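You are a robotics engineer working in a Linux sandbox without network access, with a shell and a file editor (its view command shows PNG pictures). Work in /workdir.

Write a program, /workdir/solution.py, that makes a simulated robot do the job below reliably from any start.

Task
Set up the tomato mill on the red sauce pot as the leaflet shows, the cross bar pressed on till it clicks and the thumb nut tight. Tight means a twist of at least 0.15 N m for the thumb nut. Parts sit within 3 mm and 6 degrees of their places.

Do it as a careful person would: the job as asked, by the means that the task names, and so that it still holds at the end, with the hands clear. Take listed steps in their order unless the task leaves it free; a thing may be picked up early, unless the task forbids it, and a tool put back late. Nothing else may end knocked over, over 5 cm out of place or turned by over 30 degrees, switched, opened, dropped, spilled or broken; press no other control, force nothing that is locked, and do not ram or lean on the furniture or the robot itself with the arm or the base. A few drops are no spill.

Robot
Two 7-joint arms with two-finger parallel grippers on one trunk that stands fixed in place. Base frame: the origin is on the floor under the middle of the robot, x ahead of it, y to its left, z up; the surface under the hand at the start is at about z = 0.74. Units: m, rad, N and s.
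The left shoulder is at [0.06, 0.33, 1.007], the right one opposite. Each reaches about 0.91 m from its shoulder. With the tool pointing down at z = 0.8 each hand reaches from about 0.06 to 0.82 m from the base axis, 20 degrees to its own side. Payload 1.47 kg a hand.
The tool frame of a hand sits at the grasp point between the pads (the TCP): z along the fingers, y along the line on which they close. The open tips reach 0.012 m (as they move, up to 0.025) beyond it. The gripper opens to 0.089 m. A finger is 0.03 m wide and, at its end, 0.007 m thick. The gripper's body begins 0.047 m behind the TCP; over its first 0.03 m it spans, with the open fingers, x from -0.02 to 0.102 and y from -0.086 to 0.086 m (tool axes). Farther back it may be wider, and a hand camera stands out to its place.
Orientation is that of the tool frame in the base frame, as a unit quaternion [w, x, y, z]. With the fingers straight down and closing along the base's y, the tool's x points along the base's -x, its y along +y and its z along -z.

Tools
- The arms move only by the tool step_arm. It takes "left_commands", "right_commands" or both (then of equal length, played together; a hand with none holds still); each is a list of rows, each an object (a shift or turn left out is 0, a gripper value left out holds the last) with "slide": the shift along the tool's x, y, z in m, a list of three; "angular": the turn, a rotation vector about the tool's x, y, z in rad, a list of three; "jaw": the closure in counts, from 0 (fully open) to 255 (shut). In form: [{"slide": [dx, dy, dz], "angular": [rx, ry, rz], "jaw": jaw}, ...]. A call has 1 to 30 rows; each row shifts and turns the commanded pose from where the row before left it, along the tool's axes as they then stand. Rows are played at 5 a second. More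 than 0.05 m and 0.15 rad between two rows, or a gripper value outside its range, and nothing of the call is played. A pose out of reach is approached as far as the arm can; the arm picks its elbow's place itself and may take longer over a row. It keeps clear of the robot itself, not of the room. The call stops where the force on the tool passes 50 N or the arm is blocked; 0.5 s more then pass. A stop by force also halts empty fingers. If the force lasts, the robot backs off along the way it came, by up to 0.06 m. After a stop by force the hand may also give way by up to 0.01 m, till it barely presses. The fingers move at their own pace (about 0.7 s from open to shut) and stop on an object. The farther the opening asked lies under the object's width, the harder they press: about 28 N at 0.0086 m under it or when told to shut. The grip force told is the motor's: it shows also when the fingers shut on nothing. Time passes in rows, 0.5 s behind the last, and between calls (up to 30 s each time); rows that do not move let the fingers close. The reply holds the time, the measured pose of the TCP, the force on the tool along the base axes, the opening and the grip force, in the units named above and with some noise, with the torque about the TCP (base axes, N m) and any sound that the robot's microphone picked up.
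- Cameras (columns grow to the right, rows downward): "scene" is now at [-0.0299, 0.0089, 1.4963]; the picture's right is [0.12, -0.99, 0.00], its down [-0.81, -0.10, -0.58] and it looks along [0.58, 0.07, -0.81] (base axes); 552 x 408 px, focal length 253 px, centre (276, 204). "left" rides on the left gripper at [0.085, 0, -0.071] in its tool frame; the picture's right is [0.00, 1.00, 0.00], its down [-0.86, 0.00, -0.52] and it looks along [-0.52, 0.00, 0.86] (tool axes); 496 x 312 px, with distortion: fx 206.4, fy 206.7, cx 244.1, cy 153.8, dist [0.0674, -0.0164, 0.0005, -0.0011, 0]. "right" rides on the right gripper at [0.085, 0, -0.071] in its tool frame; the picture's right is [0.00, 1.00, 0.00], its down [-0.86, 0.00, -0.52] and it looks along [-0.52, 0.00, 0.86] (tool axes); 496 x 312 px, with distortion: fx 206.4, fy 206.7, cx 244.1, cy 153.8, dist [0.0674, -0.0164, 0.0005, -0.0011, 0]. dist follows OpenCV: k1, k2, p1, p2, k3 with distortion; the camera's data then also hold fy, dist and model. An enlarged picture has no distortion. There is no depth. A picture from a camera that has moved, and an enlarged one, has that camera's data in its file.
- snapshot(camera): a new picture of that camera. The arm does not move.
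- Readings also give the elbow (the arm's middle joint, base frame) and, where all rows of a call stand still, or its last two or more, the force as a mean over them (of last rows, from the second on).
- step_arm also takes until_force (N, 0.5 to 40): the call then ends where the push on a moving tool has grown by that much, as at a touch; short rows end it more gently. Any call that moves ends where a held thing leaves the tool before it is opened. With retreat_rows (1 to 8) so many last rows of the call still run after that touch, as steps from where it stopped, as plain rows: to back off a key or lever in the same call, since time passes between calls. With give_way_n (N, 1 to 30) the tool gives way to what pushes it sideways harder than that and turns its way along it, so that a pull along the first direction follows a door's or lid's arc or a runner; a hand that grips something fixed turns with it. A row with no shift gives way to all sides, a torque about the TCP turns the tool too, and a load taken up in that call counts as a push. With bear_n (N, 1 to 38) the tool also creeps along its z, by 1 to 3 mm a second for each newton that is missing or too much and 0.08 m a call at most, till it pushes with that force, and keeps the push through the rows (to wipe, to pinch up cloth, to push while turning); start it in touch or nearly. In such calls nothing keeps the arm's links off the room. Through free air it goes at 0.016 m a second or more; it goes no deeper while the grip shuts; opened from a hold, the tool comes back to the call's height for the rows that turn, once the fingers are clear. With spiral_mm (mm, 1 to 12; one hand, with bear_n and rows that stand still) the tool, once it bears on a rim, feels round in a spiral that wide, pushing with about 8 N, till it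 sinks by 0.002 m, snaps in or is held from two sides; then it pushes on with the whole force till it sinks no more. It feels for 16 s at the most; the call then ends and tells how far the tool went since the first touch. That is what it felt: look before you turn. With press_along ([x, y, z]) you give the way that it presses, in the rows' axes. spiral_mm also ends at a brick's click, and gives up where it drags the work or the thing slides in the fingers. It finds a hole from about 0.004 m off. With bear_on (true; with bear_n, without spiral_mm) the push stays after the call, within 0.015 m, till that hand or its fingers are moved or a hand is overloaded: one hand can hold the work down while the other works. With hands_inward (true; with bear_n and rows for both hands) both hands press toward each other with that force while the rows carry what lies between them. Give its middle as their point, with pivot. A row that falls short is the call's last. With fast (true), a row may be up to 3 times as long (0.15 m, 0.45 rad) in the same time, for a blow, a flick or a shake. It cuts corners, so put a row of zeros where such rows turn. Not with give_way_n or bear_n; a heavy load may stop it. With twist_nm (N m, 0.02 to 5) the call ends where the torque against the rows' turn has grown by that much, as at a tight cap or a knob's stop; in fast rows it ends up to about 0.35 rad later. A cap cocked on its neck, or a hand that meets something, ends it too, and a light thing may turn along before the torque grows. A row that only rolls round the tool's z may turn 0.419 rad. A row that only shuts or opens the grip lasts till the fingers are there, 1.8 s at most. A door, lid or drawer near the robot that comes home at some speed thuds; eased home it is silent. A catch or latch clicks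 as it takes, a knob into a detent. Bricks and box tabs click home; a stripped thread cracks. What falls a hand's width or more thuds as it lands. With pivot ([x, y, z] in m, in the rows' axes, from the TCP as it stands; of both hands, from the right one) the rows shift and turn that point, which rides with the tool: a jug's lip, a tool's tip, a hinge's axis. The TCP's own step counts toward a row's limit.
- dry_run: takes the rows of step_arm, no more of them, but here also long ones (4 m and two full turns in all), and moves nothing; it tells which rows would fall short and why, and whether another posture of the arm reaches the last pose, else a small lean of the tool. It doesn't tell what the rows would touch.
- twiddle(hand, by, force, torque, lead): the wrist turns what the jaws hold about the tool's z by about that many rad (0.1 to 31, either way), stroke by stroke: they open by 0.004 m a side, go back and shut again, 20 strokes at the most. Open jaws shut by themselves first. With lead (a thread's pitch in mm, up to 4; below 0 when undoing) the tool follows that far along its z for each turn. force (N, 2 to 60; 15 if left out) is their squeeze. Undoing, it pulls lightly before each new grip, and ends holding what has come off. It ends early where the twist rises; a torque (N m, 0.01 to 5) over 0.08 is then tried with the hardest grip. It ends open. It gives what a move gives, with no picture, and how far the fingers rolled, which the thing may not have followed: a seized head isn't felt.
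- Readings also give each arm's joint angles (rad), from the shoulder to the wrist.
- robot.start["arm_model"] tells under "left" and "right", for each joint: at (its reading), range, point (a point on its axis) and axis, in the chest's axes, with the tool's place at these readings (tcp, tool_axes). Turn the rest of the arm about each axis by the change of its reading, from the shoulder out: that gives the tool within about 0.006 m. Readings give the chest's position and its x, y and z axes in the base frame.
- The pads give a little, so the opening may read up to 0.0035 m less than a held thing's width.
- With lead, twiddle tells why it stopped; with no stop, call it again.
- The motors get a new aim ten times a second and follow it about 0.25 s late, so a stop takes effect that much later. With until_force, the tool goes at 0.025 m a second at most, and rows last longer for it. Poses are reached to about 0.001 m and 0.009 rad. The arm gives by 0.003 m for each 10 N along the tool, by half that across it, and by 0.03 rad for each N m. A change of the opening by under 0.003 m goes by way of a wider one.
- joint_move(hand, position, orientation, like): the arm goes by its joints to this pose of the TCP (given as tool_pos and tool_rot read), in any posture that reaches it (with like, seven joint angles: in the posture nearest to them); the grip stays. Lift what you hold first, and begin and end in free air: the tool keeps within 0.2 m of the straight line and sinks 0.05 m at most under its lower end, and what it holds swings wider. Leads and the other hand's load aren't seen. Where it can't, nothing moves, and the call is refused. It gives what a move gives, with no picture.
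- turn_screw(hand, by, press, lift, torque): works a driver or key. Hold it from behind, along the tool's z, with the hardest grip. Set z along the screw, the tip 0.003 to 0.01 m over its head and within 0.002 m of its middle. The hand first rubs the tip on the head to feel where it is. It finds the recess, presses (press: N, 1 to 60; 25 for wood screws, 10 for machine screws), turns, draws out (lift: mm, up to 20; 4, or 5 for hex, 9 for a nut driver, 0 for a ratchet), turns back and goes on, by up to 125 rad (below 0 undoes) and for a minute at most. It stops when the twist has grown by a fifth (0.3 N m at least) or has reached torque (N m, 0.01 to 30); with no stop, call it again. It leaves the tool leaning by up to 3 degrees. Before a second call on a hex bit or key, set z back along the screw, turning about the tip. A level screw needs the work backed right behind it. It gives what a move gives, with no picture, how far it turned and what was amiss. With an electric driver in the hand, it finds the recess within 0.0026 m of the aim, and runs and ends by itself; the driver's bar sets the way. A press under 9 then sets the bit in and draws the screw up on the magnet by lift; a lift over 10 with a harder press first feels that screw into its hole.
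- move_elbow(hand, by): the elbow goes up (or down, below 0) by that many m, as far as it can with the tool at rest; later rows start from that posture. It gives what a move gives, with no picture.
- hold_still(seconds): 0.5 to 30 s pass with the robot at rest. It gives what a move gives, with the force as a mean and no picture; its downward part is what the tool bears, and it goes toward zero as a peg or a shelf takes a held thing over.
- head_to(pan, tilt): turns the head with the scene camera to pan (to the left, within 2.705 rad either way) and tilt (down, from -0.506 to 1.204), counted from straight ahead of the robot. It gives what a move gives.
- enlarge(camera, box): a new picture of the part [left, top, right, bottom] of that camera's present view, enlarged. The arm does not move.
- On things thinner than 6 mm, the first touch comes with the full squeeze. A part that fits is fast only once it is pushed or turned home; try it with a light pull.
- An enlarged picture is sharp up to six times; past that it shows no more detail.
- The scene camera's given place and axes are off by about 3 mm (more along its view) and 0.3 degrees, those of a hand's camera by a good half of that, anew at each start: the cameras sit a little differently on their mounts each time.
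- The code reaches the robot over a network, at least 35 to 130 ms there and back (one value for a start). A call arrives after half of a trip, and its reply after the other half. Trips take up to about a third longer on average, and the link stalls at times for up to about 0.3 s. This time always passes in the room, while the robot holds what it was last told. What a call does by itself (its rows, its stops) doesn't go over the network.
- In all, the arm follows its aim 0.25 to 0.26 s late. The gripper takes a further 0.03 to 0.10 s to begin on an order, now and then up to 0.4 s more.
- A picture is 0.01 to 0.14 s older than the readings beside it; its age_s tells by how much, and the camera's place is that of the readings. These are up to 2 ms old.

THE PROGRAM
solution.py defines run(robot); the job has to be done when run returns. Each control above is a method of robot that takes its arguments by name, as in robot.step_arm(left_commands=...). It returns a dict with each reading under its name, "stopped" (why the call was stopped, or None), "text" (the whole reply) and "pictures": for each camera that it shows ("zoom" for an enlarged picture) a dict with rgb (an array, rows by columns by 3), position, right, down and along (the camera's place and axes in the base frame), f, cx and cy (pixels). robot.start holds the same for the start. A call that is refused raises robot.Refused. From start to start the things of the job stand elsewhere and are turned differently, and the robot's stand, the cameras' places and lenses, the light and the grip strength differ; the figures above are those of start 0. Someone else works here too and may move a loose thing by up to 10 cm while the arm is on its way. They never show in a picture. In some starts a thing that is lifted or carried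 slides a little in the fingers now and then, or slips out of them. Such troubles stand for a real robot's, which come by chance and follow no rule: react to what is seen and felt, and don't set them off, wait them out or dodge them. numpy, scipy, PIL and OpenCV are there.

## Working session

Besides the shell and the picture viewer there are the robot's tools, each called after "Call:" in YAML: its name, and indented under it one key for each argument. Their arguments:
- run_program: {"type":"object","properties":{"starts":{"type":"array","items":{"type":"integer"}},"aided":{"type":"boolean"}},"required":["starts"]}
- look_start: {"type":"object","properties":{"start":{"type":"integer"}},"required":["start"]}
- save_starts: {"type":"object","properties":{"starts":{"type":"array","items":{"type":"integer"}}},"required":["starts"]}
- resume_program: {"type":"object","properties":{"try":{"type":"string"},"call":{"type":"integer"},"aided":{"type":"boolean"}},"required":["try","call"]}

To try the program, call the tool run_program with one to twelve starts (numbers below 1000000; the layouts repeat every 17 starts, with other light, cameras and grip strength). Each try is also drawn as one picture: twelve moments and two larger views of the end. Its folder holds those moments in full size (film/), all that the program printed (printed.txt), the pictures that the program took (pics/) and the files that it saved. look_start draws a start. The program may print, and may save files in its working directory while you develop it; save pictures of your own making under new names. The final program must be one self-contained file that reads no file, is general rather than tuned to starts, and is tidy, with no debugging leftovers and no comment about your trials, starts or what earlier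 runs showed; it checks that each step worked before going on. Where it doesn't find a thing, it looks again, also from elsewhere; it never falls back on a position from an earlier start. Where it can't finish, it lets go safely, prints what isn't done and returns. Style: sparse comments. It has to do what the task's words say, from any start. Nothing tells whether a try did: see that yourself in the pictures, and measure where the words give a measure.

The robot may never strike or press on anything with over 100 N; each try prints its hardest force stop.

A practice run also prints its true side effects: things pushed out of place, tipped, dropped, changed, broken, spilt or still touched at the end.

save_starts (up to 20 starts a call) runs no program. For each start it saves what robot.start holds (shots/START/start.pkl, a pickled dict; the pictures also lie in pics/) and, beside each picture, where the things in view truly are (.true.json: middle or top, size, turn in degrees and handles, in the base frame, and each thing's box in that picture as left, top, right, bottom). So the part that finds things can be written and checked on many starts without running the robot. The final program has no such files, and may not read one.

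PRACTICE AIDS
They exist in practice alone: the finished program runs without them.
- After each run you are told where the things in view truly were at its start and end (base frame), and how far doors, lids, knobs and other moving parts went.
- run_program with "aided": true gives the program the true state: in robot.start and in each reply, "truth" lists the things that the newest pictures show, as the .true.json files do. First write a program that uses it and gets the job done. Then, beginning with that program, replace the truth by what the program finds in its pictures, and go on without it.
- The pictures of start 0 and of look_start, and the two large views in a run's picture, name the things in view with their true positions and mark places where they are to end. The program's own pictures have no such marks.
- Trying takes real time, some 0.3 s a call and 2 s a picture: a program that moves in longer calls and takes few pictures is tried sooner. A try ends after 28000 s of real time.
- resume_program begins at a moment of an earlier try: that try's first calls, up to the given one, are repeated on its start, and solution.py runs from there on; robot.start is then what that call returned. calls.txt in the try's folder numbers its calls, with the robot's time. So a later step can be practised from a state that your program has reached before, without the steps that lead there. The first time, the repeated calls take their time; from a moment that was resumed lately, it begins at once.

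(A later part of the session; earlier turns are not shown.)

```bash
cd /workdir; cat src/70_scene.py
```

```text
# ---------------------------------------------------------------- knowing where things are

# The share of a thing's edges that the pictures must bear out.
SEEN = dict(pot=0.27, bowl=0.36, disc=0.36, paddle=0.4, spring=0.33, bar=0.45, crank=0.42, nut=0.33)
HOOKED = 0.064
PARKED = dict(left=frame([0.30, 0.42, 1.28], pointing(0.2)), right=frame([0.30, -0.31, 1.30], pointing(0.1)))


def turned(name, T):
    """The pose T, and those turned a little from it about the upright."""
    step = min(0.004 / SHAPES[name].radius, 0.1)
    angles = [0] if name in ("disc", "nut", "spring") else spread(max(4 * step, 0.22), step)
    return [frame(T[:3, 3], rot(a * Z) @ T[:3, :3]) for a in angles]


def likely_poses(name, T):
    """The poses to try for a part that was seen only roughly at T."""
    if name == "bowl" or aloft(name, T):
        return turned(name, T) + [T @ spin(a) for a in around(120) if name == "bowl"]
    unsure = name in ("pot", "paddle", "spring", "nut") or lean(T) > 0.3
    turns = [P[:3, :3] for P in turned(name, T)] + (postures(name, False) if unsure else [])
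    middles = place(T, SHAPES[name].centre + np.outer(spread(0.08 * (name == "bar"), 0.04), X))
    return [shifted(resting(name, R), middle * [1, 1, 0]) for R in turns for middle in middles]


class Scene:
    """The poses of the things, and the ways to look at them."""

    def __init__(self, robot):
        self.robot, self.readings = robot, dict(robot.start)
        self.left, self.right = Arm(robot, self.readings, "left"), Arm(robot, self.readings, "right")
        self.things, self.fitted = {}, []
        self.table, self.wall, self.fixtures, self.backdrop = None, None, np.array([[1.1, 0, 1.0]]), []

    def obstacles(self, without=None, beside=None):
        clouds = [place(T, SHAPES[name].hull) for name, T in self.things.items() if name != without]
        return Obstacles(self.wall, np.vstack([self.fixtures] + clouds + ([beside.outline()] if beside else [])))

    def neighbours(self, name, T):
        """The things that may hide some of a part at T."""
        middle = place(T, SHAPES[name].centre)
        shapes = [(SHAPES[other], pose) for other, pose in self.things.items() if other != name]
        return [(shape, pose) for shape, pose in shapes
                if norm(place(pose, shape.centre) - middle) < shape.radius + SHAPES[name].radius + 0.02]

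    def go(self, arm, goal):
        """Takes the hand to a pose high over the table."""
        q = arm.chain.solve(goal[None], 0)[0][0]
        if self.wall is not None:
            return arm.travel(goal, q, self.obstacles())
        if arm.aim[1, 3] < -0.32:
            arm.shift([0, -0.29 - arm.aim[1, 3], 0.05], step=0.04)
        arm.swing(goal, q)

    def park(self, arm):
        if norm((arm.pose - PARKED[arm.side])[:3, 3]) > 0.01:
            self.go(arm, PARKED[arm.side])

    def other(self, arm):
        return self.left if arm is self.right else self.right

    def use(self, arm):
        self.park(self.other(arm))

    def tiles(self, camera, low, high, tile):
        """Enlarged pictures that cover that part of the camera's view."""
        corners = grid(*(np.linspace(a, b - t, int(np.ceil((b - a) / t - 1e-6))) for a, b, t in zip(low, high, tile)))
        return [self.robot.enlarge(camera=camera, box=[int(n) for n in (*c, *(c + tile))])["pictures"]["zoom"] for c in corners]

    def from_head(self):
        """The table as the head sees it; as the right hand does, if that picture is washed out."""
        self.park(self.left)
        self.park(self.right)
        self.robot.head_to(pan=0.0, tilt=0.93)
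        whole = self.robot.snapshot(camera="scene")["pictures"]["scene"]
        if not 15 < np.median(whole["rgb"]) < 190:
            return self.from_above()
        view, region = View(whole), grid((0.15, 0.9), (-0.68, 0.55), (TABLE, TABLE + 0.12))
        u = view.project(region).clip(0, view.size)
        tiles = self.tiles("scene", u.min(0), u.max(0), 0.6 * view.f * view.size / view.size[0])
        return Overview(View(stitch([whole] + tiles, camera_axes(whole), region)))

    def from_above(self):
        """The table as the right hand's camera sees it, swivelled about its lens high over the middle."""
        arm, pictures = self.right, []
        self.park(self.left)
        size = np.array(arm.camera["rgb"].shape[1::-1])
        for tilt in (0, 24, 48):
            R = pointing(0, tilt * DEG)
            P = frame([0.52, -0.1, 1.3] - R @ arm.eye[:3, 3], R)
            if tilt:
                arm.slide(P, still=3)
            else:
                self.go(arm, P)
            pictures += self.tiles("right", size * [0, 0.16], size * [1, 0.55], 0.39 * size)
        region = grid((0.15, 1.05), (-0.72, 0.6), [TABLE])
        return Overview(View(stitch(pictures, np.c_[-Y, -X, -Z], region)))

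    def survey(self):
        """Finds the table, the wall, what stands at the back, and roughly all the parts."""
        overview = self.from_head()
        self.table, leaflet = overview.table(), overview.leaflet()
        self.wall = self.table[1] - 0.013
        if leaflet is not None:
            sheet = resample(np.array([leaflet[:2], leaflet[:1:-1]]), 0.01)
            self.fixtures = resample(sheet.swapaxes(0, 1), 0.01).reshape(-1, 3)
            self.backdrop.append(leaflet[None])
            overview.claim(leaflet[None])
        for name in overview.SPOTS:
            found = overview.search(name, self.table, [(SHAPES[other], T) for other, T in self.things.items()])
            if found:
                self.things[name] = found[0][1]
                if name not in ("board", "bar"):
                    overview.claim(place(found[0][1], SHAPES[name].faces))
            if name == "bowl":
                cans = overview.cans(self.table)
                self.fixtures = np.vstack([self.fixtures, cans.reshape(-1, 3)])
                self.backdrop.append(np.hstack([cans + 0.015 * Y, cans - 0.015 * Y]))
                overview.claim(self.backdrop[-1])

    def sightings(self, overview, name):
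        """Up to three different places where the part may be, the likeliest first."""
        others = [(SHAPES[other], T) for other, T in self.things.items() if other != name]
        for polygons in self.backdrop:
            overview.claim(polygons)
        for other, T in self.things.items():
            if other not in (name, "board", "bar"):
                overview.claim(place(T, SHAPES[other].faces))
        height = TABLE + HOOKED * (name in self.fitted)
        found = [entry for unusual in (False, True) for entry in overview.search(name, self.table, others, unusual, height)]
        found, places = sorted(found, key=lambda entry: -entry[0]), []
        for score, T in found:
            middle = place(T, SHAPES[name].centre)
            fresh = all(norm(middle - place(P, SHAPES[name].centre)) > 0.02 or abs(lean(P) - lean(T)) > 1 for P in places)
            if fresh and score > max(0.15, 0.6 * found[0][0]):
                places.append(T)
        return places[:3]

    def floor(self, points):
        """How low a fallen part can lie at each of the points."""
        if not self.fitted:
            return TABLE
        bowl = self.things["bowl"][:3, 3]
        bottom = 0.007 if "disc" in self.fitted else -HOOKED
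        heights = [bottom, 0.007, 0.013, 0.074, -HOOKED]
        return bowl[2] + np.interp(norm((points - bowl)[..., :2]), [0.056, 0.057, 0.063, 0.095, 0.096], heights)

    def in_mill(self, arm, name):
        """The likeliest pose of a part, supposing that it has fallen into the mill or onto the pot."""
        shape, views, foot = SHAPES[name], [], self.things["pot"][:3, 3]
        step = np.clip(shape.radius / 4, 0.006, 0.009)
        spots = grid(spread(0.1, step), spread(0.1, step), np.arange(0.075, 0.19, step))
        spots = foot + spots[norm(spots[:, :2]) < np.minimum(0.02 + 0.54 * spots[:, 2], 0.1)]
        spots = spots[self.obstacles(name).gaps(spots) < shape.radius]
        for _ in range(3):
            self.station(arm, foot + 0.11 * Z, 0.26, views)
            views.append(arm.photo(foot + ring(0.075, 0.11), 0.6 * shape.radius))
        return rummage(views, shape, [(SHAPES[other], T) for other, T in self.things.items()], spots, step, self.floor)[0]

    def guesses(self, arm, name):
        """Where to look for a part: where it last was, then where the head, a look into the mill or one from above suggest."""
        if name in self.things:
            yield self.things[name]
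        self.things.pop(name, None)
        yield from self.sightings(self.from_head(), name)
        self.things.pop(name, None)
        if name not in ("pot", *self.fitted) and arm.mount.any():
            yield self.in_mill(arm, name)
        self.things.pop(name, None)
        yield from self.sightings(self.from_above(), name)
        self.things.pop(name, None)

    def station(self, arm, spot, distance, earlier, slant=0.0):
        """Brings the hand's camera to look at spot from that far, and from another side than in the earlier views."""
        obstacles, options = self.obstacles(arm.held), []
        outward = bearing(spot - arm.chain.shoulder)
        leans = [np.eye(3)] + [rot(tilt * DEG * np.cross(heading(outward + side), Z))
                               for tilt in (20, 40) for side in (0, -0.7, 0.7, np.pi)] + [rot(np.cross(heading(outward), Z))]
        for R, yaw, farther in product(leans, around(12), (0, 0.05)):
            R = R @ pointing(yaw)
            ray = R @ rot(-26 * DEG * Y) @ Z
            P = frame(spot - (distance + farther) * ray - R @ arm.eye[:3, 3], R)
            alike = sum(ramp(np.arccos(np.clip(ray @ unit(spot - view.pose[:3, 3]), -1, 1)), 0.65, 0.1)
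                        + 0.3 * max(R[:, 1] @ view.pose[:3, 0], 0) for view in earlier)
            blocked = obstacles.tree.query(spot - np.arange(0.04, distance, 0.01)[:, None] * ray)[0].min() < 0.008
            options.append((1.5 * alike + blocked + 6 * farther + (2 + 4 * slant) * abs(np.cos(slant) + ray[2]), [P], arm.gap))
        ranked = arm.choose(options, obstacles, care=0.02)
        if not ranked:
            raise Setback("no place from which to look")
        arm.travel(options[ranked[0][1]][1][0], ranked[0][2], obstacles)

    def photograph(self, arm, names, margin):
        """Views of each of the parts from several sides; more of them while the camera has yet to be calibrated."""
        shape, T, views = SHAPES[names[0]], self.things[names[0]], {name: [] for name in names}
        spot, distance, count = place(T, shape.centre), 0.18 + 0.6 * shape.radius, 2 if arm.mount.any() else 4
        slant = 55 * DEG if names[0] == "pot" and self.fitted else 0
        if aloft(names[0], T):
            if names[0] == "bowl" or lean(T) < 0.2 and norm((T - self.things["bowl"])[:2, 3]) < 0.012:
                spot = T[:3, 3] * [1, 1, 0] + (TABLE + 0.15) * Z
            else:
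                distance, count = distance + max(TABLE + 0.15 - spot[2], 0), 3
        for _ in range(3 if slant else count):
            self.station(arm, spot, distance, views[names[0]], slant)
            for name in names:
                views[name].append(arm.photo(place(self.things[name], SHAPES[name].hull), margin))
        return views

    def match(self, arm, name, views, starts, shifts, step):
        """Takes the best match in the views for the part's pose, if all of them bear it out."""
        shape, others = SHAPES[name], self.neighbours(name, starts[0])
        fits = []
        for T in scan(views, shape, starts, shifts, step):
            T = fit(views, shape, T, [0.01, 0.01, 0.004, 0.05, 0.05, 0.3], others, reaches=(5, 3, 1.5))
            fits.append(fit(views, shape, *settled(name, T), others, reaches=(2, 1.5, 0.8)))
        bias = 0.015 * (name == "bowl")
        T = max(fits, key=lambda P: (agreement(views, shape, P, others) - bias * norm(rotvec(P @ inv(starts[0])))).sum())
        calibrating = not arm.mount.any()
        if calibrating:
            level = frame([*T[:2, 3], TABLE + HOOKED * aloft(name, T)], rot(bearing(T[:, 0]) * Z))
            T = fit(views, shape, level, [0.01, 0.01, 0.0002, 0.003, 0.003, 0.2], others, calibrate=True,
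                    reaches=(4, 3, 2, 1.5, 1, 0.8))
        shares = agreement(views, shape, T, others)
        spare = 1 if aloft(name, T) and name not in self.fitted else len(shares) - 1
        pale = name == "nut" and np.median([view.shade(place(T, shape.cloud)) for view in views]) > 0.72
        if pale or len(shares) < 2 or shares.mean() < SEEN[name] or np.sort(shares)[spare - 1] < 0.7 * SEEN[name]:
            arm.mount *= not calibrating
            raise Setback(f"the {name} is not where it was expected")
        self.things[name] = T

    def examine(self, arm, name):
        """Measures a part whose pose is roughly known; gives the close views of it."""
        shape, guess = SHAPES[name], self.things[name]
        span = 0.03 if shape.radius < 0.03 else 0.021
        starts = likely_poses(name, guess)
        shifts = grid(spread(span, 0.003), spread(span, 0.003), [0] if name == "pot" else [0, 0.004, 0.008, 0.012])
        views = self.photograph(arm, [name], 0.02 if aloft(name, guess) else span + 0.006)[name]
        if aloft(name, guess) and name not in self.fitted:
            others, step = self.neighbours(name, guess), np.clip(shape.radius / 10, 0.003, 0.006)
            spots = place(guess, shape.centre) + grid(*[spread(4 * step, step)] * 3)
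            starts, shifts = [guess] + rummage(views, shape, others, spots, step, self.floor)[:3], np.zeros((1, 3))
        self.match(arm, name, views, starts, shifts, 0.003)
        return views

    def locate(self, arm, name):
        """Finds a part that lies about; gives the close views of it. One that turns out to lie aside is looked at anew."""
        for guess in self.guesses(arm, name):
            self.use(arm)
            self.things[name] = guess
            try:
                views = self.examine(arm, name)
                aside = norm(place(self.things[name] - guess, SHAPES[name].centre)) > 0.014
                return self.examine(arm, name) if aside and not aloft(name, guess) else views
            except Setback as setback:
                print(f"{setback}: looking further")
        raise Setback(f"the {name} is nowhere to be seen")

    def inspect(self, arm, *names):
        """Measures parts whose places are nearly known; gives the views of the last."""
        self.use(arm)
        views = self.photograph(arm, names, 0.012)
        shifts = grid(spread(0.008, 0.002), spread(0.008, 0.002), spread(0.006, 0.003))
        for name in names:
            self.match(arm, name, views[name], turned(name, self.things[name]), shifts, 0.002)
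        return views[names[-1]]

    def look_in_hand(self, arm):
        """Measures how the held part sits between the fingers, where it can sink and swing but hardly shift sideways."""
        shape, tool = SHAPES[arm.held], arm.pose
        believed, across = tool @ arm.grasp, tool[:3, 1]
        level = unit(np.cross(across, Z + 0.01 * tool[:3, 0]))
        pinch = frame(place(tool, (TIP - 0.008) * Z), np.c_[level, across, np.cross(level, across)])
        views, others = [arm.photo(place(believed, shape.hull), 0.012)], self.neighbours(arm.held, believed)
        about = dict(others=others, axes=pinch[:3, :3], pivot=(inv(believed) @ pinch)[:3, 3])
        side, sway, sag = np.clip(0.01 * shape.radius, 0.15 * MM, MM), min(shape.radius, 0.04), 0.01
        turns, shifts = grid([0], spread(0.25, min(0.002 / shape.radius, 0.08)), [0]), grid([0], [0], spread(0.024, 0.0015))
        if arm.held == "bowl":
            sag, turns, shifts = 0.06, grid(*[spread(0.08, 0.04)] * 3), grid([0], [0], spread(0.009, 0.003))
        best = fit(views, shape, believed, [side, 0.4 * MM, MM, sag, sway, sag], **about)
        share = agreement(views, shape, best, others)[0]
        starts = [pinch @ frame(R=rot(turn)) @ inv(pinch) @ believed for turn in turns]
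        for T in scan(views, shape, starts, shifts @ pinch[:3, :3].T, norm(shifts[1] - shifts[0]), 5):
            T = fit(views, shape, T, [side, 0.4 * MM, 3 * MM, sag, 2 * sway, sag], reaches=(4, 3, 1.5, 0.8), **about)
            change = 5 * norm(place(T, about["pivot"]) - pinch[:3, 3]) + 0.01 / shape.radius * norm(rotvec(T @ inv(believed)))
            rival = agreement(views, shape, T, others)[0] - 0.03 - change
            if rival > share:
                best, share = T, rival
        if arm.held == "bowl":
            slips = spread(0.22, 0.015)
            best = best @ spin(max(slips, key=lambda a: agreement(views, shape, best @ spin(a), others)[0] - 0.1 * abs(a)))
        if share < 0.2:
            raise Setback(f"the {arm.held} does not sit well in the hand")
        arm.grasp = inv(tool) @ best
```

```bash
cd /workdir; cat src/50_room.py; cat src/90_run.py; cat dev/mk.sh dev/rep.py
```

```text
# ---------------------------------------------------------------- reach and clearance

OPEN = 0.0889
TIP = 0.0245
PAD = 0.0155
LINK = 0.05
SWIVELS = (0, 0.35, 0.7, 1.0)
CORNERS = grid((0, 1), (0, 1), (0, 1))


def hand_boxes(gap):
    """One half of the gripper as boxes in its tool frame, pad first; the other half is its mirror image in y."""
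    g, tip = gap / 2 / MM, 25 - 13 * (gap / OPEN) ** 2.6
    return np.array([[(-15.5, g, tip - 40), (15.5, g + 7.5, tip)], [(-11, g + 5, -25), (11, g + 16, tip - 8)],
                     [(-20, g, -33), (20, g + 32, -20)], [(-20, g, -70), (20, min(g + 51, 87), -33)],
                     [(-37, 0, -150), (37, 53, -45)], [(70, 0, -100), (115, 20, -55)],
                     [(30, 0, -130), (90, 20, -80)], [(-60, 0, -125), (0, 25, -78)]]) * MM


def hand_corners(gap):
    boxes = hand_boxes(gap)
    half = boxes[:, :1] + CORNERS * (boxes[:, 1:] - boxes[:, :1])
    return np.hstack([half, half * [1, -1, 1]])


def hand_gaps(tool, gap, cloud):
    """How near each of the gripper's boxes comes to the points."""
    x, y, z = place(inv(tool), cloud[norm(cloud - place(tool, -0.06 * Z)) < 0.18]).T
    low, high = hand_boxes(gap).swapaxes(0, 1)[..., None]
    squares = sum((v - v.clip(low[:, i], high[:, i])) ** 2 for i, v in enumerate((x, abs(y), z)))
    return np.sqrt(squares.min(1, initial=1))


def finger_faces(gap):
    sides = np.array([(0, 1, 3, 2), (4, 5, 7, 6), (0, 1, 5, 4), (2, 3, 7, 6), (0, 2, 6, 4), (1, 3, 7, 5)])
    return hand_corners(gap)[:3].reshape(-1, 8, 3)[:, np.vstack([sides[:, :3], sides[:, [0, 2, 3]]])].reshape(-1, 3, 3)


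class Chain:
    """The kinematics of one arm, for many postures at once."""

    def __init__(self, start, side):
        model, chest = start["arm_model"][side], np.array(start["chest position"])
        self.zero, self.limits = np.array(model["at"]), np.array(model["range"])
        self.points, self.axes = model["point"] + chest, unit(np.array(model["axis"]))
        self.tool = frame(model["tcp"] + chest, Rotation.from_matrix(np.transpose(model["tool_axes"])).as_matrix())
        self.shoulder = self.points[0]

    def forward(self, q):
        """The tool's poses, and the joints' places and axes."""
        T, points, axes = np.tile(np.eye(4), (len(q), 1, 1)), [], []
        for point, axis, angle in zip(self.points, self.axes, (q - self.zero).T):
            points.append(T[:, :3, :3] @ point + T[:, :3, 3])
            axes.append(T[:, :3, :3] @ axis)
            R = Rotation.from_rotvec(np.outer(angle, axis)).as_matrix()
            T[:, :3, :3] = T[:, :3, :3] @ R
            T[:, :3, 3] = points[-1] - T[:, :3, :3] @ point
        return T @ self.tool, np.stack(points, 1), np.stack(axes, 1)

    def solve(self, poses, swivel):
        """Joint angles for the poses, with the third joint at swivel, and which of them are good."""
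        sense, free = np.sign(self.axes[0, 2]), [0, 1, 3, 4, 5, 6]
        azimuth = bearing((poses[:, :3, 3] - 0.25 * poses[:, :3, 2] - self.shoulder).T)
        roll = np.arctan2(poses[:, 1, 0] + poses[:, 0, 1], poses[:, 0, 0] - poses[:, 1, 1]) - azimuth
        q = np.tile([0, 0.2, swivel, 1.6, 0, 1.2, 0], (len(poses), 1))
        q[:, 0], q[:, 6] = sense * azimuth, -sense * roll
        busy = np.arange(len(poses))
        for _ in range(25):
            T, points, axes = self.forward(q[busy])
            turn = Rotation.from_matrix(poses[busy, :3, :3] @ T[:, :3, :3].swapaxes(1, 2)).as_rotvec()
            miss = np.c_[poses[busy, :3, 3] - T[:, :3, 3], 0.3 * turn]
            J = np.concatenate([np.cross(axes, T[:, None, :3, 3] - points), 0.3 * axes], 2)[:, free]
            step = np.linalg.solve(J @ J.swapaxes(1, 2) + 1e-4 * np.eye(6), J @ miss[..., None])[..., 0]
            q[busy[:, None], free] += step * 0.5 / np.maximum(abs(step).max(1, keepdims=True), 0.5)
            busy = busy[norm(miss) > 0.3 * MM]
            if not len(busy):
                break
        q[:, 6] = wrap(q[:, 6])
        good = (q > self.limits[:, 0] + 0.08).all(1) & (q < self.limits[:, 1] - 0.08).all(1) & (q[:, 3] > 0.45)
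        good[busy] = False
        return q, good

    def links(self, q):
        """The middles of balls of radius LINK that cover the arm, with the housings that stand out from its joints."""
        T, P, A = self.forward(q)
        return np.stack([P[:, 2], *(P[:, 3] - d * A[:, 3] for d in (0, 0.04, 0.08)),
                         *(P[:, 5] - d * A[:, 4] for d in (0, 0.1, 0.15, 0.2)), P[:, 5] - 0.068 * A[:, 5],
                         P[:, 5] - 0.045 * A[:, 5] - 0.06 * A[:, 4],
                         *(P[:, 6] - d * T[:, :3, 2] for d in (0, 0.06, 0.12))], 1)


def strain(gaps, least, ample):
    """A cost that is nothing where the gaps are ample, and prohibitive where one is under the least."""
    return (ramp(gaps, ample, least) ** 2 + (gaps < least) * (100 + (least - gaps) / MM)).sum(-1)


class Obstacles:
    """The table, the wall on the right and a cloud of points, with the cost of coming near them."""

    LEAST = np.array([1, 1, 3, 4, 4, 4, 4, 4]) * MM
    AMPLE = np.array([5, 6, 15, 20, 20, 20, 20, 20]) * MM

    def __init__(self, wall, cloud):
        self.wall, self.cloud, self.tree = wall, cloud, cKDTree(cloud, 40, balanced_tree=False)

    def gaps(self, points, within=0.1):
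        nearest = self.tree.query(points, eps=0.1, distance_upper_bound=within)[0]
        return np.minimum(nearest, np.minimum(points[..., 1] - self.wall, points[..., 2] - TABLE))

    def of_links(self, links):
        gaps = np.minimum(self.gaps(links), links[..., 1] - self.wall - 0.012)
        return strain(gaps.min(-1, keepdims=True) - LINK, 0.005, 0.04)

    def to_hand(self, tool, gap):
        corners = place(tool, hand_corners(gap)).min(1)
        return np.minimum(hand_gaps(tool, gap, self.cloud), np.minimum(corners[:, 1] - self.wall, corners[:, 2] - TABLE))

    def of_hand(self, tool, gap, care=0.0):
        return strain(self.to_hand(tool, gap), self.LEAST + care / 3, self.AMPLE + care)

    def room(self, points, above=TABLE):
        """How far the points are, seen from above, from all that stands higher than that."""
        return cKDTree(self.cloud[self.cloud[:, 2] > above, :2]).query(points[..., :2])[0]


# ---------------------------------------------------------------- ways to hold the parts

# Where the pads pinch a part, how thick it is there and how far beyond that the tips reach (mm),
# and how much the hand may pitch about the closing line when the part is to be fitted (degrees).
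PINCHES = dict(disc=((0, 0, 13), 14, 8, 30), paddle=((0, 0, 82), 9.8, 12, 45), spring=((0, 0, 22), 17, 6.5, 60),
               bar=((0, 0, 4), 24, 3, 0), crank=((8, 0, 6), 22, 4.5, 15), nut=((0, 0, 12), 25.8, 7.5, 30),
               bowl=((87.5, 0, 63), 4.3, 14, 30), pot=((88, 0, 95), 5.3, 14, 30))


def aliases(name, T):
    """The poses that cannot be told from T and matter for the grip."""
    if name in ("spring", "bar"):
        return [T, T @ frame(2 * SHAPES[name].centre[2] * Z, rot(np.pi * Y))]
    return [T]


def pinches(name, T, makeshift):
    """Frames on the part with z along the fingers and y across the pads, each with a cost and the thickness there."""
    spot, width = np.array(PINCHES[name][0]) * MM, PINCHES[name][1] * MM
    level = bearing(T[2]) + around(24)
    straight = frame(spot, pointing(0))
    if name == "bowl":
        wall = frame(spot, rot(25 * DEG * Y) @ pointing(TURN / 4))
        angles = (28, -28, 180, 45, -45, 150, -150)
        return [(0.5 * (abs(a) > 30), spin(a * DEG) @ wall @ spin(flip), width) for a in angles for flip in around(2)]
    if name == "pot":
        wall = frame(spot, pointing(TURN / 4))
        return [(0, spin(a) @ wall @ spin(flip), width) for a in around(24) if abs(np.sin(a)) > 0.6 for flip in around(2)]
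    if name in ("bar", "crank"):
        sites = [(0, straight, width)]
        if makeshift:
            offsets = (0.03, -0.03, 0.06, -0.06, 0.085, -0.085) if name == "bar" else (0.025, 0.042)
            sites += [(20 * abs(x), shifted(straight, x * X), width) for x in offsets]
            sites += [(cost + 2, site @ spin(a, X), 2 * spot[2]) for cost, site, _ in sites for a in (TURN / 4, -TURN / 4)]
        knob = [(0.5, frame([0.08, 0, 0.036], pointing(a)), 0.026) for a in level] if makeshift and name == "crank" else []
        return [(cost + 0.1 * flip * (name == "crank"), site @ spin(flip), thickness)
                for cost, site, thickness in sites for flip in around(2)] + knob
    drops = (0, 0.003, 0.006) if name == "spring" and lean(T) > 1 else (0,)
    sites = [(50 * drop, spin(a) @ frame(-drop * Z) @ straight, width) for a in level for drop in drops]
    if makeshift and name in ("nut", "spring"):
        middle = SHAPES[name].centre
        sites += [(4, frame(middle) @ spin(level[0]) @ spin(a, X), 2 * middle[2]) for a in (TURN / 4, -TURN / 4)]
    return sites


def grips(name, T, makeshift=False):
    """Tool poses for picking up the part at T, each with its cost and the thickness gripped.

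    A makeshift grip only has to do for setting the part down elsewhere. In the mill, where room is short, more are tried.
    """
    _, _, reach, most = PINCHES[name]
    floor = place(T, SHAPES[name].hull)[:, 2].min().clip(TABLE) + 1.8 * MM
    askew, step, sides = (0.75, 7.5, (0, -0.006, 0.006, -0.011, 0.011)) if makeshift and aloft(name, T) else (0.45, 15, (0,))
    found = []
    for (cost, site, width), pitch in product(pinches(name, T, makeshift), spread(150, step)):
        P = T @ site @ spin(pitch * DEG, Y)
        down = unit(-P[2, :3] * [1, 0, 1])
        bite = min(reach * MM, P[2, 3] - floor - abs(P[2, 1]) * (width / 2 + 0.012))
        if (makeshift or abs(pitch) <= most) and -P[2, 2] > 0.3 and abs(P[2, 1]) < askew and bite > 1.2 * MM:
            # The pads' lowest corner goes that far under the pinch.
            for side in sides:
                across = PAD * np.clip(1.2 * down[0], -0.85, 0.85) + side
                corner = np.array([across, 0, TIP]) + (PAD - abs(across)) * abs(down[0]) * down
                if abs(across) < 0.86 * PAD:
                    awkward = (pitch / 30) ** 2 + 3 * P[2, 1] ** 2 + 100 * abs(side)
                    found.append((cost + min(awkward, 4 + 0.2 * awkward), P @ frame(bite * down - corner), width))
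    return found


def run(robot):
    job = Job(robot)
    steps = [("look over the table", job.survey)] + [(f"fit the {name}", job.install, name) for name in ORDER]
    steps += [("tighten the nut", job.tighten), ("centre the mill", job.centre)]
    while steps and job.persist(*steps[0][1:]):
        steps.pop(0)
    for arm in (job.left, job.right):
        with suppress(*job.mishaps):
            job.park(arm)
    print("Not done: " + ", ".join(step[0] for step in steps) if steps else "The mill is set up.")
#!/bin/bash
cd /workdir; cat src/*.py > solution.py; [ "$1" = clean ] || cat dev/tail.py >> solution.py; python3 -m py_compile solution.py && wc -l solution.py
import re
def rep(path,name,body):
    s=open(path).read()
    m=re.search(r'^( *)(def|class) %s\b'%name,s,re.M); ind=m.group(1)
    e=re.search(r'\n\n+(?=%s)'%('|'.join(' '*k+r'\S' for k in range(0,len(ind)+1,4))+r'|\Z'),s[m.start():])
    open(path,'w').write(s[:m.start()]+body.strip('\n')+s[m.start()+e.start():])
def sub(path,a,b):
    s=open(path).read(); assert s.count(a)==1,(s.count(a),a); open(path,'w').write(s.replace(a,b))
```

```bash
cd /workdir; cat src/30_vision.py; sed -n 1,75p src/40_survey.py
```

```text
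# ---------------------------------------------------------------- matching shapes to pictures

def ranges(first, beyond):
    """All whole numbers of the given ranges, each with the index of its range."""
    counts = np.maximum(beyond - first, 0)
    return np.arange(counts.sum()) + np.repeat(beyond - counts.cumsum(), counts), np.repeat(np.arange(len(counts)), counts)


def hidden(points, faces, strips=24):
    """Which points lie behind one of the triangles; both are in camera axes. They are paired strip by strip of the picture."""
    corners = faces.T.copy()
    corners = corners[..., corners[2].min(0) > 0.01]
    u = points.T[:2] / points[:, 2]
    origin = u.min(1, keepdims=True, initial=9)
    scale = strips / ((u - origin).max(initial=0) + 1e-6)
    u, (x, y) = (u - origin) * scale, (corners[:2] / corners[2] - origin[:, None]) * scale
    keys = np.floor(u[1]) * strips + u[0]
    order = keys.argsort()
    strip, j = ranges(y.min(0).clip(0, strips).astype(int), (y.max(0) + 1).clip(0, strips).astype(int))
    i, k = ranges(*(np.searchsorted(keys[order], strip * strips + end.clip(0, strips)[j]) for end in (x.min(0), x.max(0))))
    i, j = order[i], j[k]
    x, y = x.take(j, 1) - u[0, i], y.take(j, 1) - u[1, i]
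    share = x[[1, 2, 0]] * y[[2, 0, 1]] - y[[1, 2, 0]] * x[[2, 0, 1]]
    share /= share.sum(0) + 1e-18
    covers = (share.min(0) > -1e-6) & ((share / corners[2].take(j, 1)).sum(0) * (points[i, 2] - 0.8 * MM) > 1)
    return np.bincount(i[covers], minlength=len(points)) > 0


def disk(radius):
    return cv2.getStructuringElement(cv2.MORPH_ELLIPSE, (2 * radius + 1,) * 2)


def octant(angle):
    """Which of eight directions a line at that angle has."""
    return np.round(angle * 8 / np.pi).astype(int) % 8


def camera_axes(picture):
    return Rotation.from_matrix(np.transpose([picture[key] for key in ("right", "down", "along")])).as_matrix()


class View:
    """An undistorted picture with its camera. mount is the camera's correction, shared by all its pictures."""

    def __init__(self, picture, mount=np.zeros(6), fingers=np.zeros((0, 3, 3))):
        self.rgb, self.mount, self.fingers = picture["rgb"], mount, fingers
        self.f, self.middle = picture["f"], np.array([picture["cx"], picture["cy"]])
        self.size = np.array(self.rgb.shape[1::-1])
        self.nominal = frame(picture["position"], camera_axes(picture))
        lab = cv2.GaussianBlur(cv2.cvtColor(self.rgb.astype(np.float32) / 255, cv2.COLOR_RGB2Lab), (0, 0), 0.8)
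        lab *= np.float32([1, 1.5, 1.5])
        gy, gx = np.gradient(lab, axis=(0, 1))
        self.tensor = np.stack([dot(gx, gx), dot(gx, gy), dot(gy, gy)], -1)
        self.grain = max(4 * np.median(self.tensor[..., 0] + self.tensor[..., 2]), 0.6)
        self.maps = {}

    @property
    def pose(self):
        return self.nominal @ frame(self.mount[:3], rot(self.mount[3:]))

    def pixels(self, local):
        return self.f * local[..., :2] / np.maximum(local[..., 2:], MM) + self.middle

    def project(self, points):
        return self.pixels(place(inv(self.pose), points))

    def on_level(self, pixels, z):
        pose = self.pose
        rays = np.c_[(pixels - self.middle) / self.f, np.ones(len(pixels))] @ pose[:3, :3].T
        return pose[:3, 3] + rays * (z - pose[2, 3]) / rays[:, 2:]

    def shade(self, points):
        """How bright the picture is at the points, against the whole of it."""
        column, row = self.project(points).clip(0, self.size - 1).astype(int).T
        return np.median(self.rgb[row, column].max(1)) / (np.median(self.rgb.max(2)) + 1)

    def edges(self, shape, T, others=(), cell=4):
        """The visible edge points of a shape at T (in its own frame), and the direction across each in the picture."""
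        to_camera = inv(self.pose)
        M = to_camera @ T
        points, across = shape.outline(inv(M)[:3, 3])
        local = place(M, points)
        u = self.pixels(local)
        keep = np.flatnonzero((local[:, 2] > 0.02) & (u > 3).all(1) & (u < self.size - 4).all(1))
        faces = [place(M, shape.faces), place(to_camera, self.fingers)]
        faces += [place(to_camera @ pose, other.faces) for other, pose in others]
        keep = keep[~hidden(local[keep], np.concatenate(faces))]
        keep = keep[np.unique((u[keep] // cell) @ [1, 4096], return_index=True)[1]]
        return points[keep], unit(across[keep] @ M[:2, :3].T)

    def discount(self, things):
        """Blots out the fingers, and the edges that these things account for."""
        blots = np.zeros((8, *self.size[::-1]), np.uint8)
        for shape, T in things:
            points, across = self.edges(shape, T, things, 1)
            column, row = self.project(place(T, points)).round().astype(int).T
            for error in (-0.25, 0, 0.25):
                blots[octant(bearing(across.T) + error), row, column] = 1
        xx, xy, yy = np.moveaxis(self.tensor, 2, 0)
        blot = np.choose(octant(np.arctan2(2 * xy, xx - yy) / 2), [cv2.dilate(b, disk(4)) for b in blots])
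        for corners in self.project(self.fingers).clip(-9999, 9999).astype(np.int32):
            cv2.fillConvexPoly(blot, corners, 1)
        self.tensor[blot > 0], self.maps = 0, {}

    def peaks(self, u, across, reach):
        """Offsets and strengths (0 to 1) of the edges that cross each point's normal within reach pixels."""
        steps = np.arange(-np.ceil(reach) - 1, np.ceil(reach) + 1.1, 0.5)
        along = across[:, ::-1] * [1, -1]
        grid = u[:, None, None] + steps[:, None, None] * across[:, None, None] + [[-1.5], [0], [1.5]] * along[:, None, None]
        samples = cv2.remap(self.tensor, grid.reshape(len(u), -1, 2).astype(np.float32), None, cv2.INTER_LINEAR)
        xx, xy, yy = np.moveaxis(samples[:, ::3] + samples[:, 1::3] + samples[:, 2::3], 2, 0) / 3
        nx, ny = across[:, :1], across[:, 1:]
        energy = xx * nx * nx + 2 * xy * nx * ny + yy * ny * ny
        g = np.sqrt(np.maximum(energy - 4 * (xx + yy - energy), 0))
        a, b, c = g[:, :-2], g[:, 1:-1], g[:, 2:]
        peak = (b > a) & (b >= c)
        return steps[1:-1] + peak * 0.25 * (a - c) / np.minimum(a - 2 * b + c, -1e-6), peak * b * b / (b * b + self.grain)

    def edge_maps(self, blur):
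        """For eight directions, how strong an edge of that direction lies within blur pixels."""
        if blur not in self.maps:
            xx, xy, yy = np.moveaxis(self.tensor, 2, 0)
            energy, angle = np.hypot(xx - yy, 2 * xy), np.arctan2(2 * xy, xx - yy)
            strength = 255 * energy / (energy + 3 * self.grain)
            maps = [np.uint8(strength * np.maximum(np.cos(angle - np.float32(a)), 0) ** 2) for a in around(8)]
            self.maps[blur] = np.stack([cv2.blur(cv2.dilate(m, disk(blur)), (blur | 1,) * 2) for m in maps])
        return self.maps[blur]

    def sweep(self, shape, T, shifts, blur, greed=0.0):
        """How well the shape's edges are matched at each shift from T; with greed, a pose counts more for showing more."""
        points, across = self.edges(shape, T, (), 2 * blur)
        if len(points) < 8:
            return np.zeros(len(shifts))
        every = slice(None, None, len(points) // 150 + 1)
        pose = self.pose
        x, y, z = np.float32(place(inv(pose) @ T, points[every]).T[:, None]) + np.float32((shifts @ pose[:3, :3]).T[..., None])
        zoom = np.float32(self.f) / np.maximum(z, MM)
        column, row = ((v * zoom + np.float32(middle + 0.5)).clip(0, int(size) - 1).astype(np.int32)
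                       for v, middle, size in zip((x, y), self.middle, self.size))
        strengths = self.edge_maps(blur).take((octant(bearing(across[every].T)) * self.size[1] + row) * self.size[0] + column)
        return strengths.mean(1) / 255 * len(points) ** greed


def agreement(views, shape, T, others=()):
    """The share of the shape's edges that the picture bears out, for each view that should show some."""
    shares = []
    for view in views:
        points, across = view.edges(shape, T, others)
        if len(points) >= 8:
            local = place(inv(view.pose) @ T, points)
            slack = np.hypot(0.8, 0.35 * MM * view.f / local[:, 2:])
            offsets, strengths = view.peaks(view.pixels(local), across, 2 * slack.max())
            shares.append((strengths * np.exp(-0.5 * (offsets / slack) ** 2)).max(1).mean())
    return np.array(shares or [0.0])


def fit(views, shape, start, doubt, others=(), prior=None, axes=np.eye(3), pivot=None, calibrate=False,
        reaches=(3, 1.5, 0.8)):
    """Pulls the shape's edges onto those in the views.

    doubt is how far the pose may be from prior: three shifts and three turns about pivot, along the given axes.
    With calibrate, the mount of the views' camera is fitted too.
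    """
    T, prior, mount = start, start if prior is None else prior, views[0].mount
    pivot = shape.centre if pivot is None else pivot
    stiffness = np.zeros((12, 12))
    stiffness[:6, :6] = np.kron(np.eye(2), axes) @ np.diag(np.array(doubt) ** -2.0) @ np.kron(np.eye(2), axes.T)
    stiffness[6:, 6:] = np.diag(np.repeat([1.5 * MM, 0.005], 3) ** -2.0)
    for reach in reaches:
        found = []
        for view in views:
            points, across = view.edges(shape, T, others)
            if len(points):
                local = place(inv(view.pose) @ T, points)
                pixel = np.median(local[:, 2]) / view.f
                window, u = max(2, reach * MM / pixel), view.pixels(local)
                offsets, strengths = view.peaks(u, across, window)
                found.append((view, points, across, dot(u, across)[:, None] + offsets, strengths, window, pixel))
        for narrowing in (0.7, 0.55, 0.45, 0.35, 0.3):
            centre = place(T, pivot)
            H = stiffness.copy()
            g = stiffness @ np.r_[place(prior, pivot) - centre, rotvec(prior @ inv(T)), -mount]
            for view, points, across, targets, strengths, window, pixel in found:
                pose, world = view.pose, place(T, points)
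                local = place(inv(pose), world)
                misses = targets - dot(view.pixels(local), across)[:, None]
                weights = strengths / (1 + (misses / (window * narrowing)) ** 2) ** 2
                best = np.arange(len(points)), weights.argmax(1)
                slope = np.c_[across, -dot(across, local[:, :2]) / local[:, 2]] * view.f / local[:, 2:]
                pull = slope @ pose[:3, :3].T
                J = np.c_[pull, np.cross(world - centre, pull), -slope * calibrate, np.cross(slope, local) * calibrate]
                w = weights[best] / (2 ** 2 + (0.6 * MM / pixel) ** 2)
                H += (J.T * w) @ J
                g += (J.T * w) @ misses[best]
            step = np.linalg.solve(H, g)
            T = frame(centre + step[:3], rot(step[3:6])) @ shifted(T, -centre)
            if calibrate:
                mount += step[6:]
    return T


def scan(views, shape, starts, shifts, step, keep=4, greed=0.0, floor=None):
    """The best few of the starting poses, each moved by the shift that suits the views best and keeps it over the floor."""
    distances = [norm(place(starts[0], shape.centre) - view.pose[:3, 3]) for view in views]
    blurs = [int(np.clip(0.6 * step * view.f / d + 0.5, 2, 7)) for view, d in zip(views, distances)]
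    trials = []
    for T in starts:
        free = shifts
        if floor:
            points = place(T, shape.hull[::len(shape.hull) // 40]) + shifts[:, None]
            free = shifts[(points[..., 2] > floor(points) - step).all(1)]
        if len(free):
            scores = sum(view.sweep(shape, T, free, blur, greed) for view, blur in zip(views, blurs))
            trials.append((scores.max(), shifted(T, free[scores.argmax()])))
    return [T for _, T in sorted(trials, key=lambda trial: -trial[0])[:keep]] or starts[:1]


def rummage(views, shape, others, spots, step, floor):
    """Poses, best first, of a part that has fallen any way round among the others, its middle near one of the spots."""
    for view in views:
        view.discount(others)
    random, middle = np.random.default_rng(), spots.mean(0)
    turns = random.normal(size=(int(np.clip(30000 * shape.radius, 350, 2000)), 4))
    turns[::3, :2] *= 0.3
    turns = Rotation.from_quat(turns).as_matrix()
    best = scan(views, shape, [frame(middle - R @ shape.centre, R) for R in turns], spots - middle, step, 30, 0.5, floor)
    for step, keep in ((0.8 * step, 20), (0.5 * step, 12), (0.35 * step, 8)):
        starts = list(best)
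        for T, trial in product(best, range(24)):
            roll = rot(random.normal(0, 0.8) * X * (trial % 3 == 1) + random.normal(0, 1.2 * step / shape.radius, 3))
            starts.append(T @ spin(random.uniform(0, TURN) * (trial % 3 == 2)) @ frame(shape.centre - roll @ shape.centre, roll))
        best = scan(views, shape, starts, grid(*[spread(2 * step, step)] * 3), step, keep, 0.5, floor)
    best = [fit(views, shape, T, [0.01, 0.01, 0.01, 0.2, 0.2, 0.2], others, reaches=(5, 3, 2, 1)) for T in best]
    return sorted(best, key=lambda T: -agreement(views, shape, T, others).mean())


# ---------------------------------------------------------------- finding the things on the table

def stitch(pictures, axes, region):
    """Joins pictures taken from one spot, at the exposure of the first, into a view with these axes of the region."""
    f, eye = pictures[-1]["f"], pictures[0]["position"]
    local = (region - eye) @ axes
    u = f * local[:, :2] / local[:, 2:]
    middle, size = -u.min(0), np.ptp(u, axis=0).astype(int)
    total, weights = np.zeros((*size[::-1], 3), np.float32), np.zeros(size[::-1], np.float32)

    def lens(f, cx, cy):
        return np.array([[f, 0, cx], [0, f, cy], [0, 0, 1]])

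    for picture in pictures:
        H = lens(f, *middle) @ axes.T @ camera_axes(picture) @ np.linalg.inv(lens(picture["f"], picture["cx"], picture["cy"]))
        inside = cv2.distanceTransform(np.pad(np.ones(np.subtract(picture["rgb"].shape[:2], 4), np.uint8), 2), cv2.DIST_L1, 3)
        image, weight = (cv2.warpPerspective(np.float32(layer), H, size) for layer in (picture["rgb"], inside))
        shared = (weight > 3) & (weights > 0)
        if shared.sum() > 500:
            image *= np.median(total[shared] / weights[shared, None] / (image[shared] + 0.5), axis=0)
        weight *= (picture["f"] / f) ** 8
        total, weights = total + image * weight[..., None], weights + weight
    rgb = np.uint8(np.clip(total / (weights[..., None] + 1e-9), weights[..., None] > 0, 255))
    return dict(zip(("right", "down", "along"), axes.T), rgb=rgb, position=eye, f=f, cx=middle[0], cy=middle[1])


def resting(name, R, height=TABLE):
    """The pose with these axes in which the part's middle is over the origin and its lowest point at that height."""
    shape = SHAPES[name]
    return frame(-(R @ shape.centre) * [1, 1, 0] + Z * (height - (shape.hull @ R[2]).min()), R)


def tipped(tilt, directions=1):
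    return [rot(tilt * DEG * heading(a)) for a in around(directions)]


def postures(name, unusual):
    """The turns in which a part may lie on the table: the usual ones, or those after a fall."""
    if unusual:
        keeled = [rot(tilt * DEG * heading(TURN / 4 + side * a)) for tilt, a in ((40, 0.82), (65, 2.27), (83, 1.07)) for side in (1, -1)]
        rests, step = dict(bowl=(keeled, 4), paddle=(tipped(116, 8), 10), disc=(tipped(160), 20), bar=(tipped(90), 3),
                           crank=(tipped(90, 2) + [rot(155 * DEG * Y)], 8), nut=(tipped(180), 360)).get(name, ([], 360))
    elif name in ("spring", "nut"):
        return [np.eye(3)] + [rot(a * Z) @ rot(X * TURN / 4) for a in around(20)]
    else:
        rests = [np.eye(3)] + (tipped(13, 6) if name == "paddle" else [])
        step = dict(pot=6, bowl=3, board=4, disc=360, paddle=24, bar=3, crank=6)[name]
    span = 180 if name == "bar" else 360
    return [rot(a * DEG * Z) @ R for R in rests for a in np.arange(0, span, step)]


def aloft(name, T):
    """Whether a part at T is up on the pot or the mill, not down on the table."""
    return place(T, SHAPES[name].hull)[:, 2].min() > TABLE + 0.024


def settled(name, T):
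    """For a part seen at T: the pose to expect, and how freely a fit may shift and turn it from there."""
    hull = SHAPES[name].hull
    heights = place(T, hull)[:, 2]
    if aloft(name, T):
        return T, [0.01, 0.01, 0.004, 0.05, 0.05, 0.3]
    if name not in ("pot", "bowl", "board") and heights.min() > TABLE + 0.005:
        return T, [0.01, 0.01, 0.003, 0.1, 0.1, 0.5]
    if name == "paddle" or np.ptp(heights - hull[:, 2]) > dict(pot=1, bowl=0.06).get(name, 0.006):
        return shifted(T, (TABLE - heights.min()) * Z), [0.01, 0.01, 0.001, 0.1, 0.1, 0.5]
    return frame([*T[:2, 3], TABLE], rot(bearing(T[:, 0]) * Z)), [0.01, 0.01, 0.0002, 0.003, 0.003, 0.3]


def ramp(values, zero, one):
    return np.clip((values - zero) / (one - zero), 0, 1)


class Overview:
    """A wide view of the table, in which the things are looked for by colour and outline."""
```

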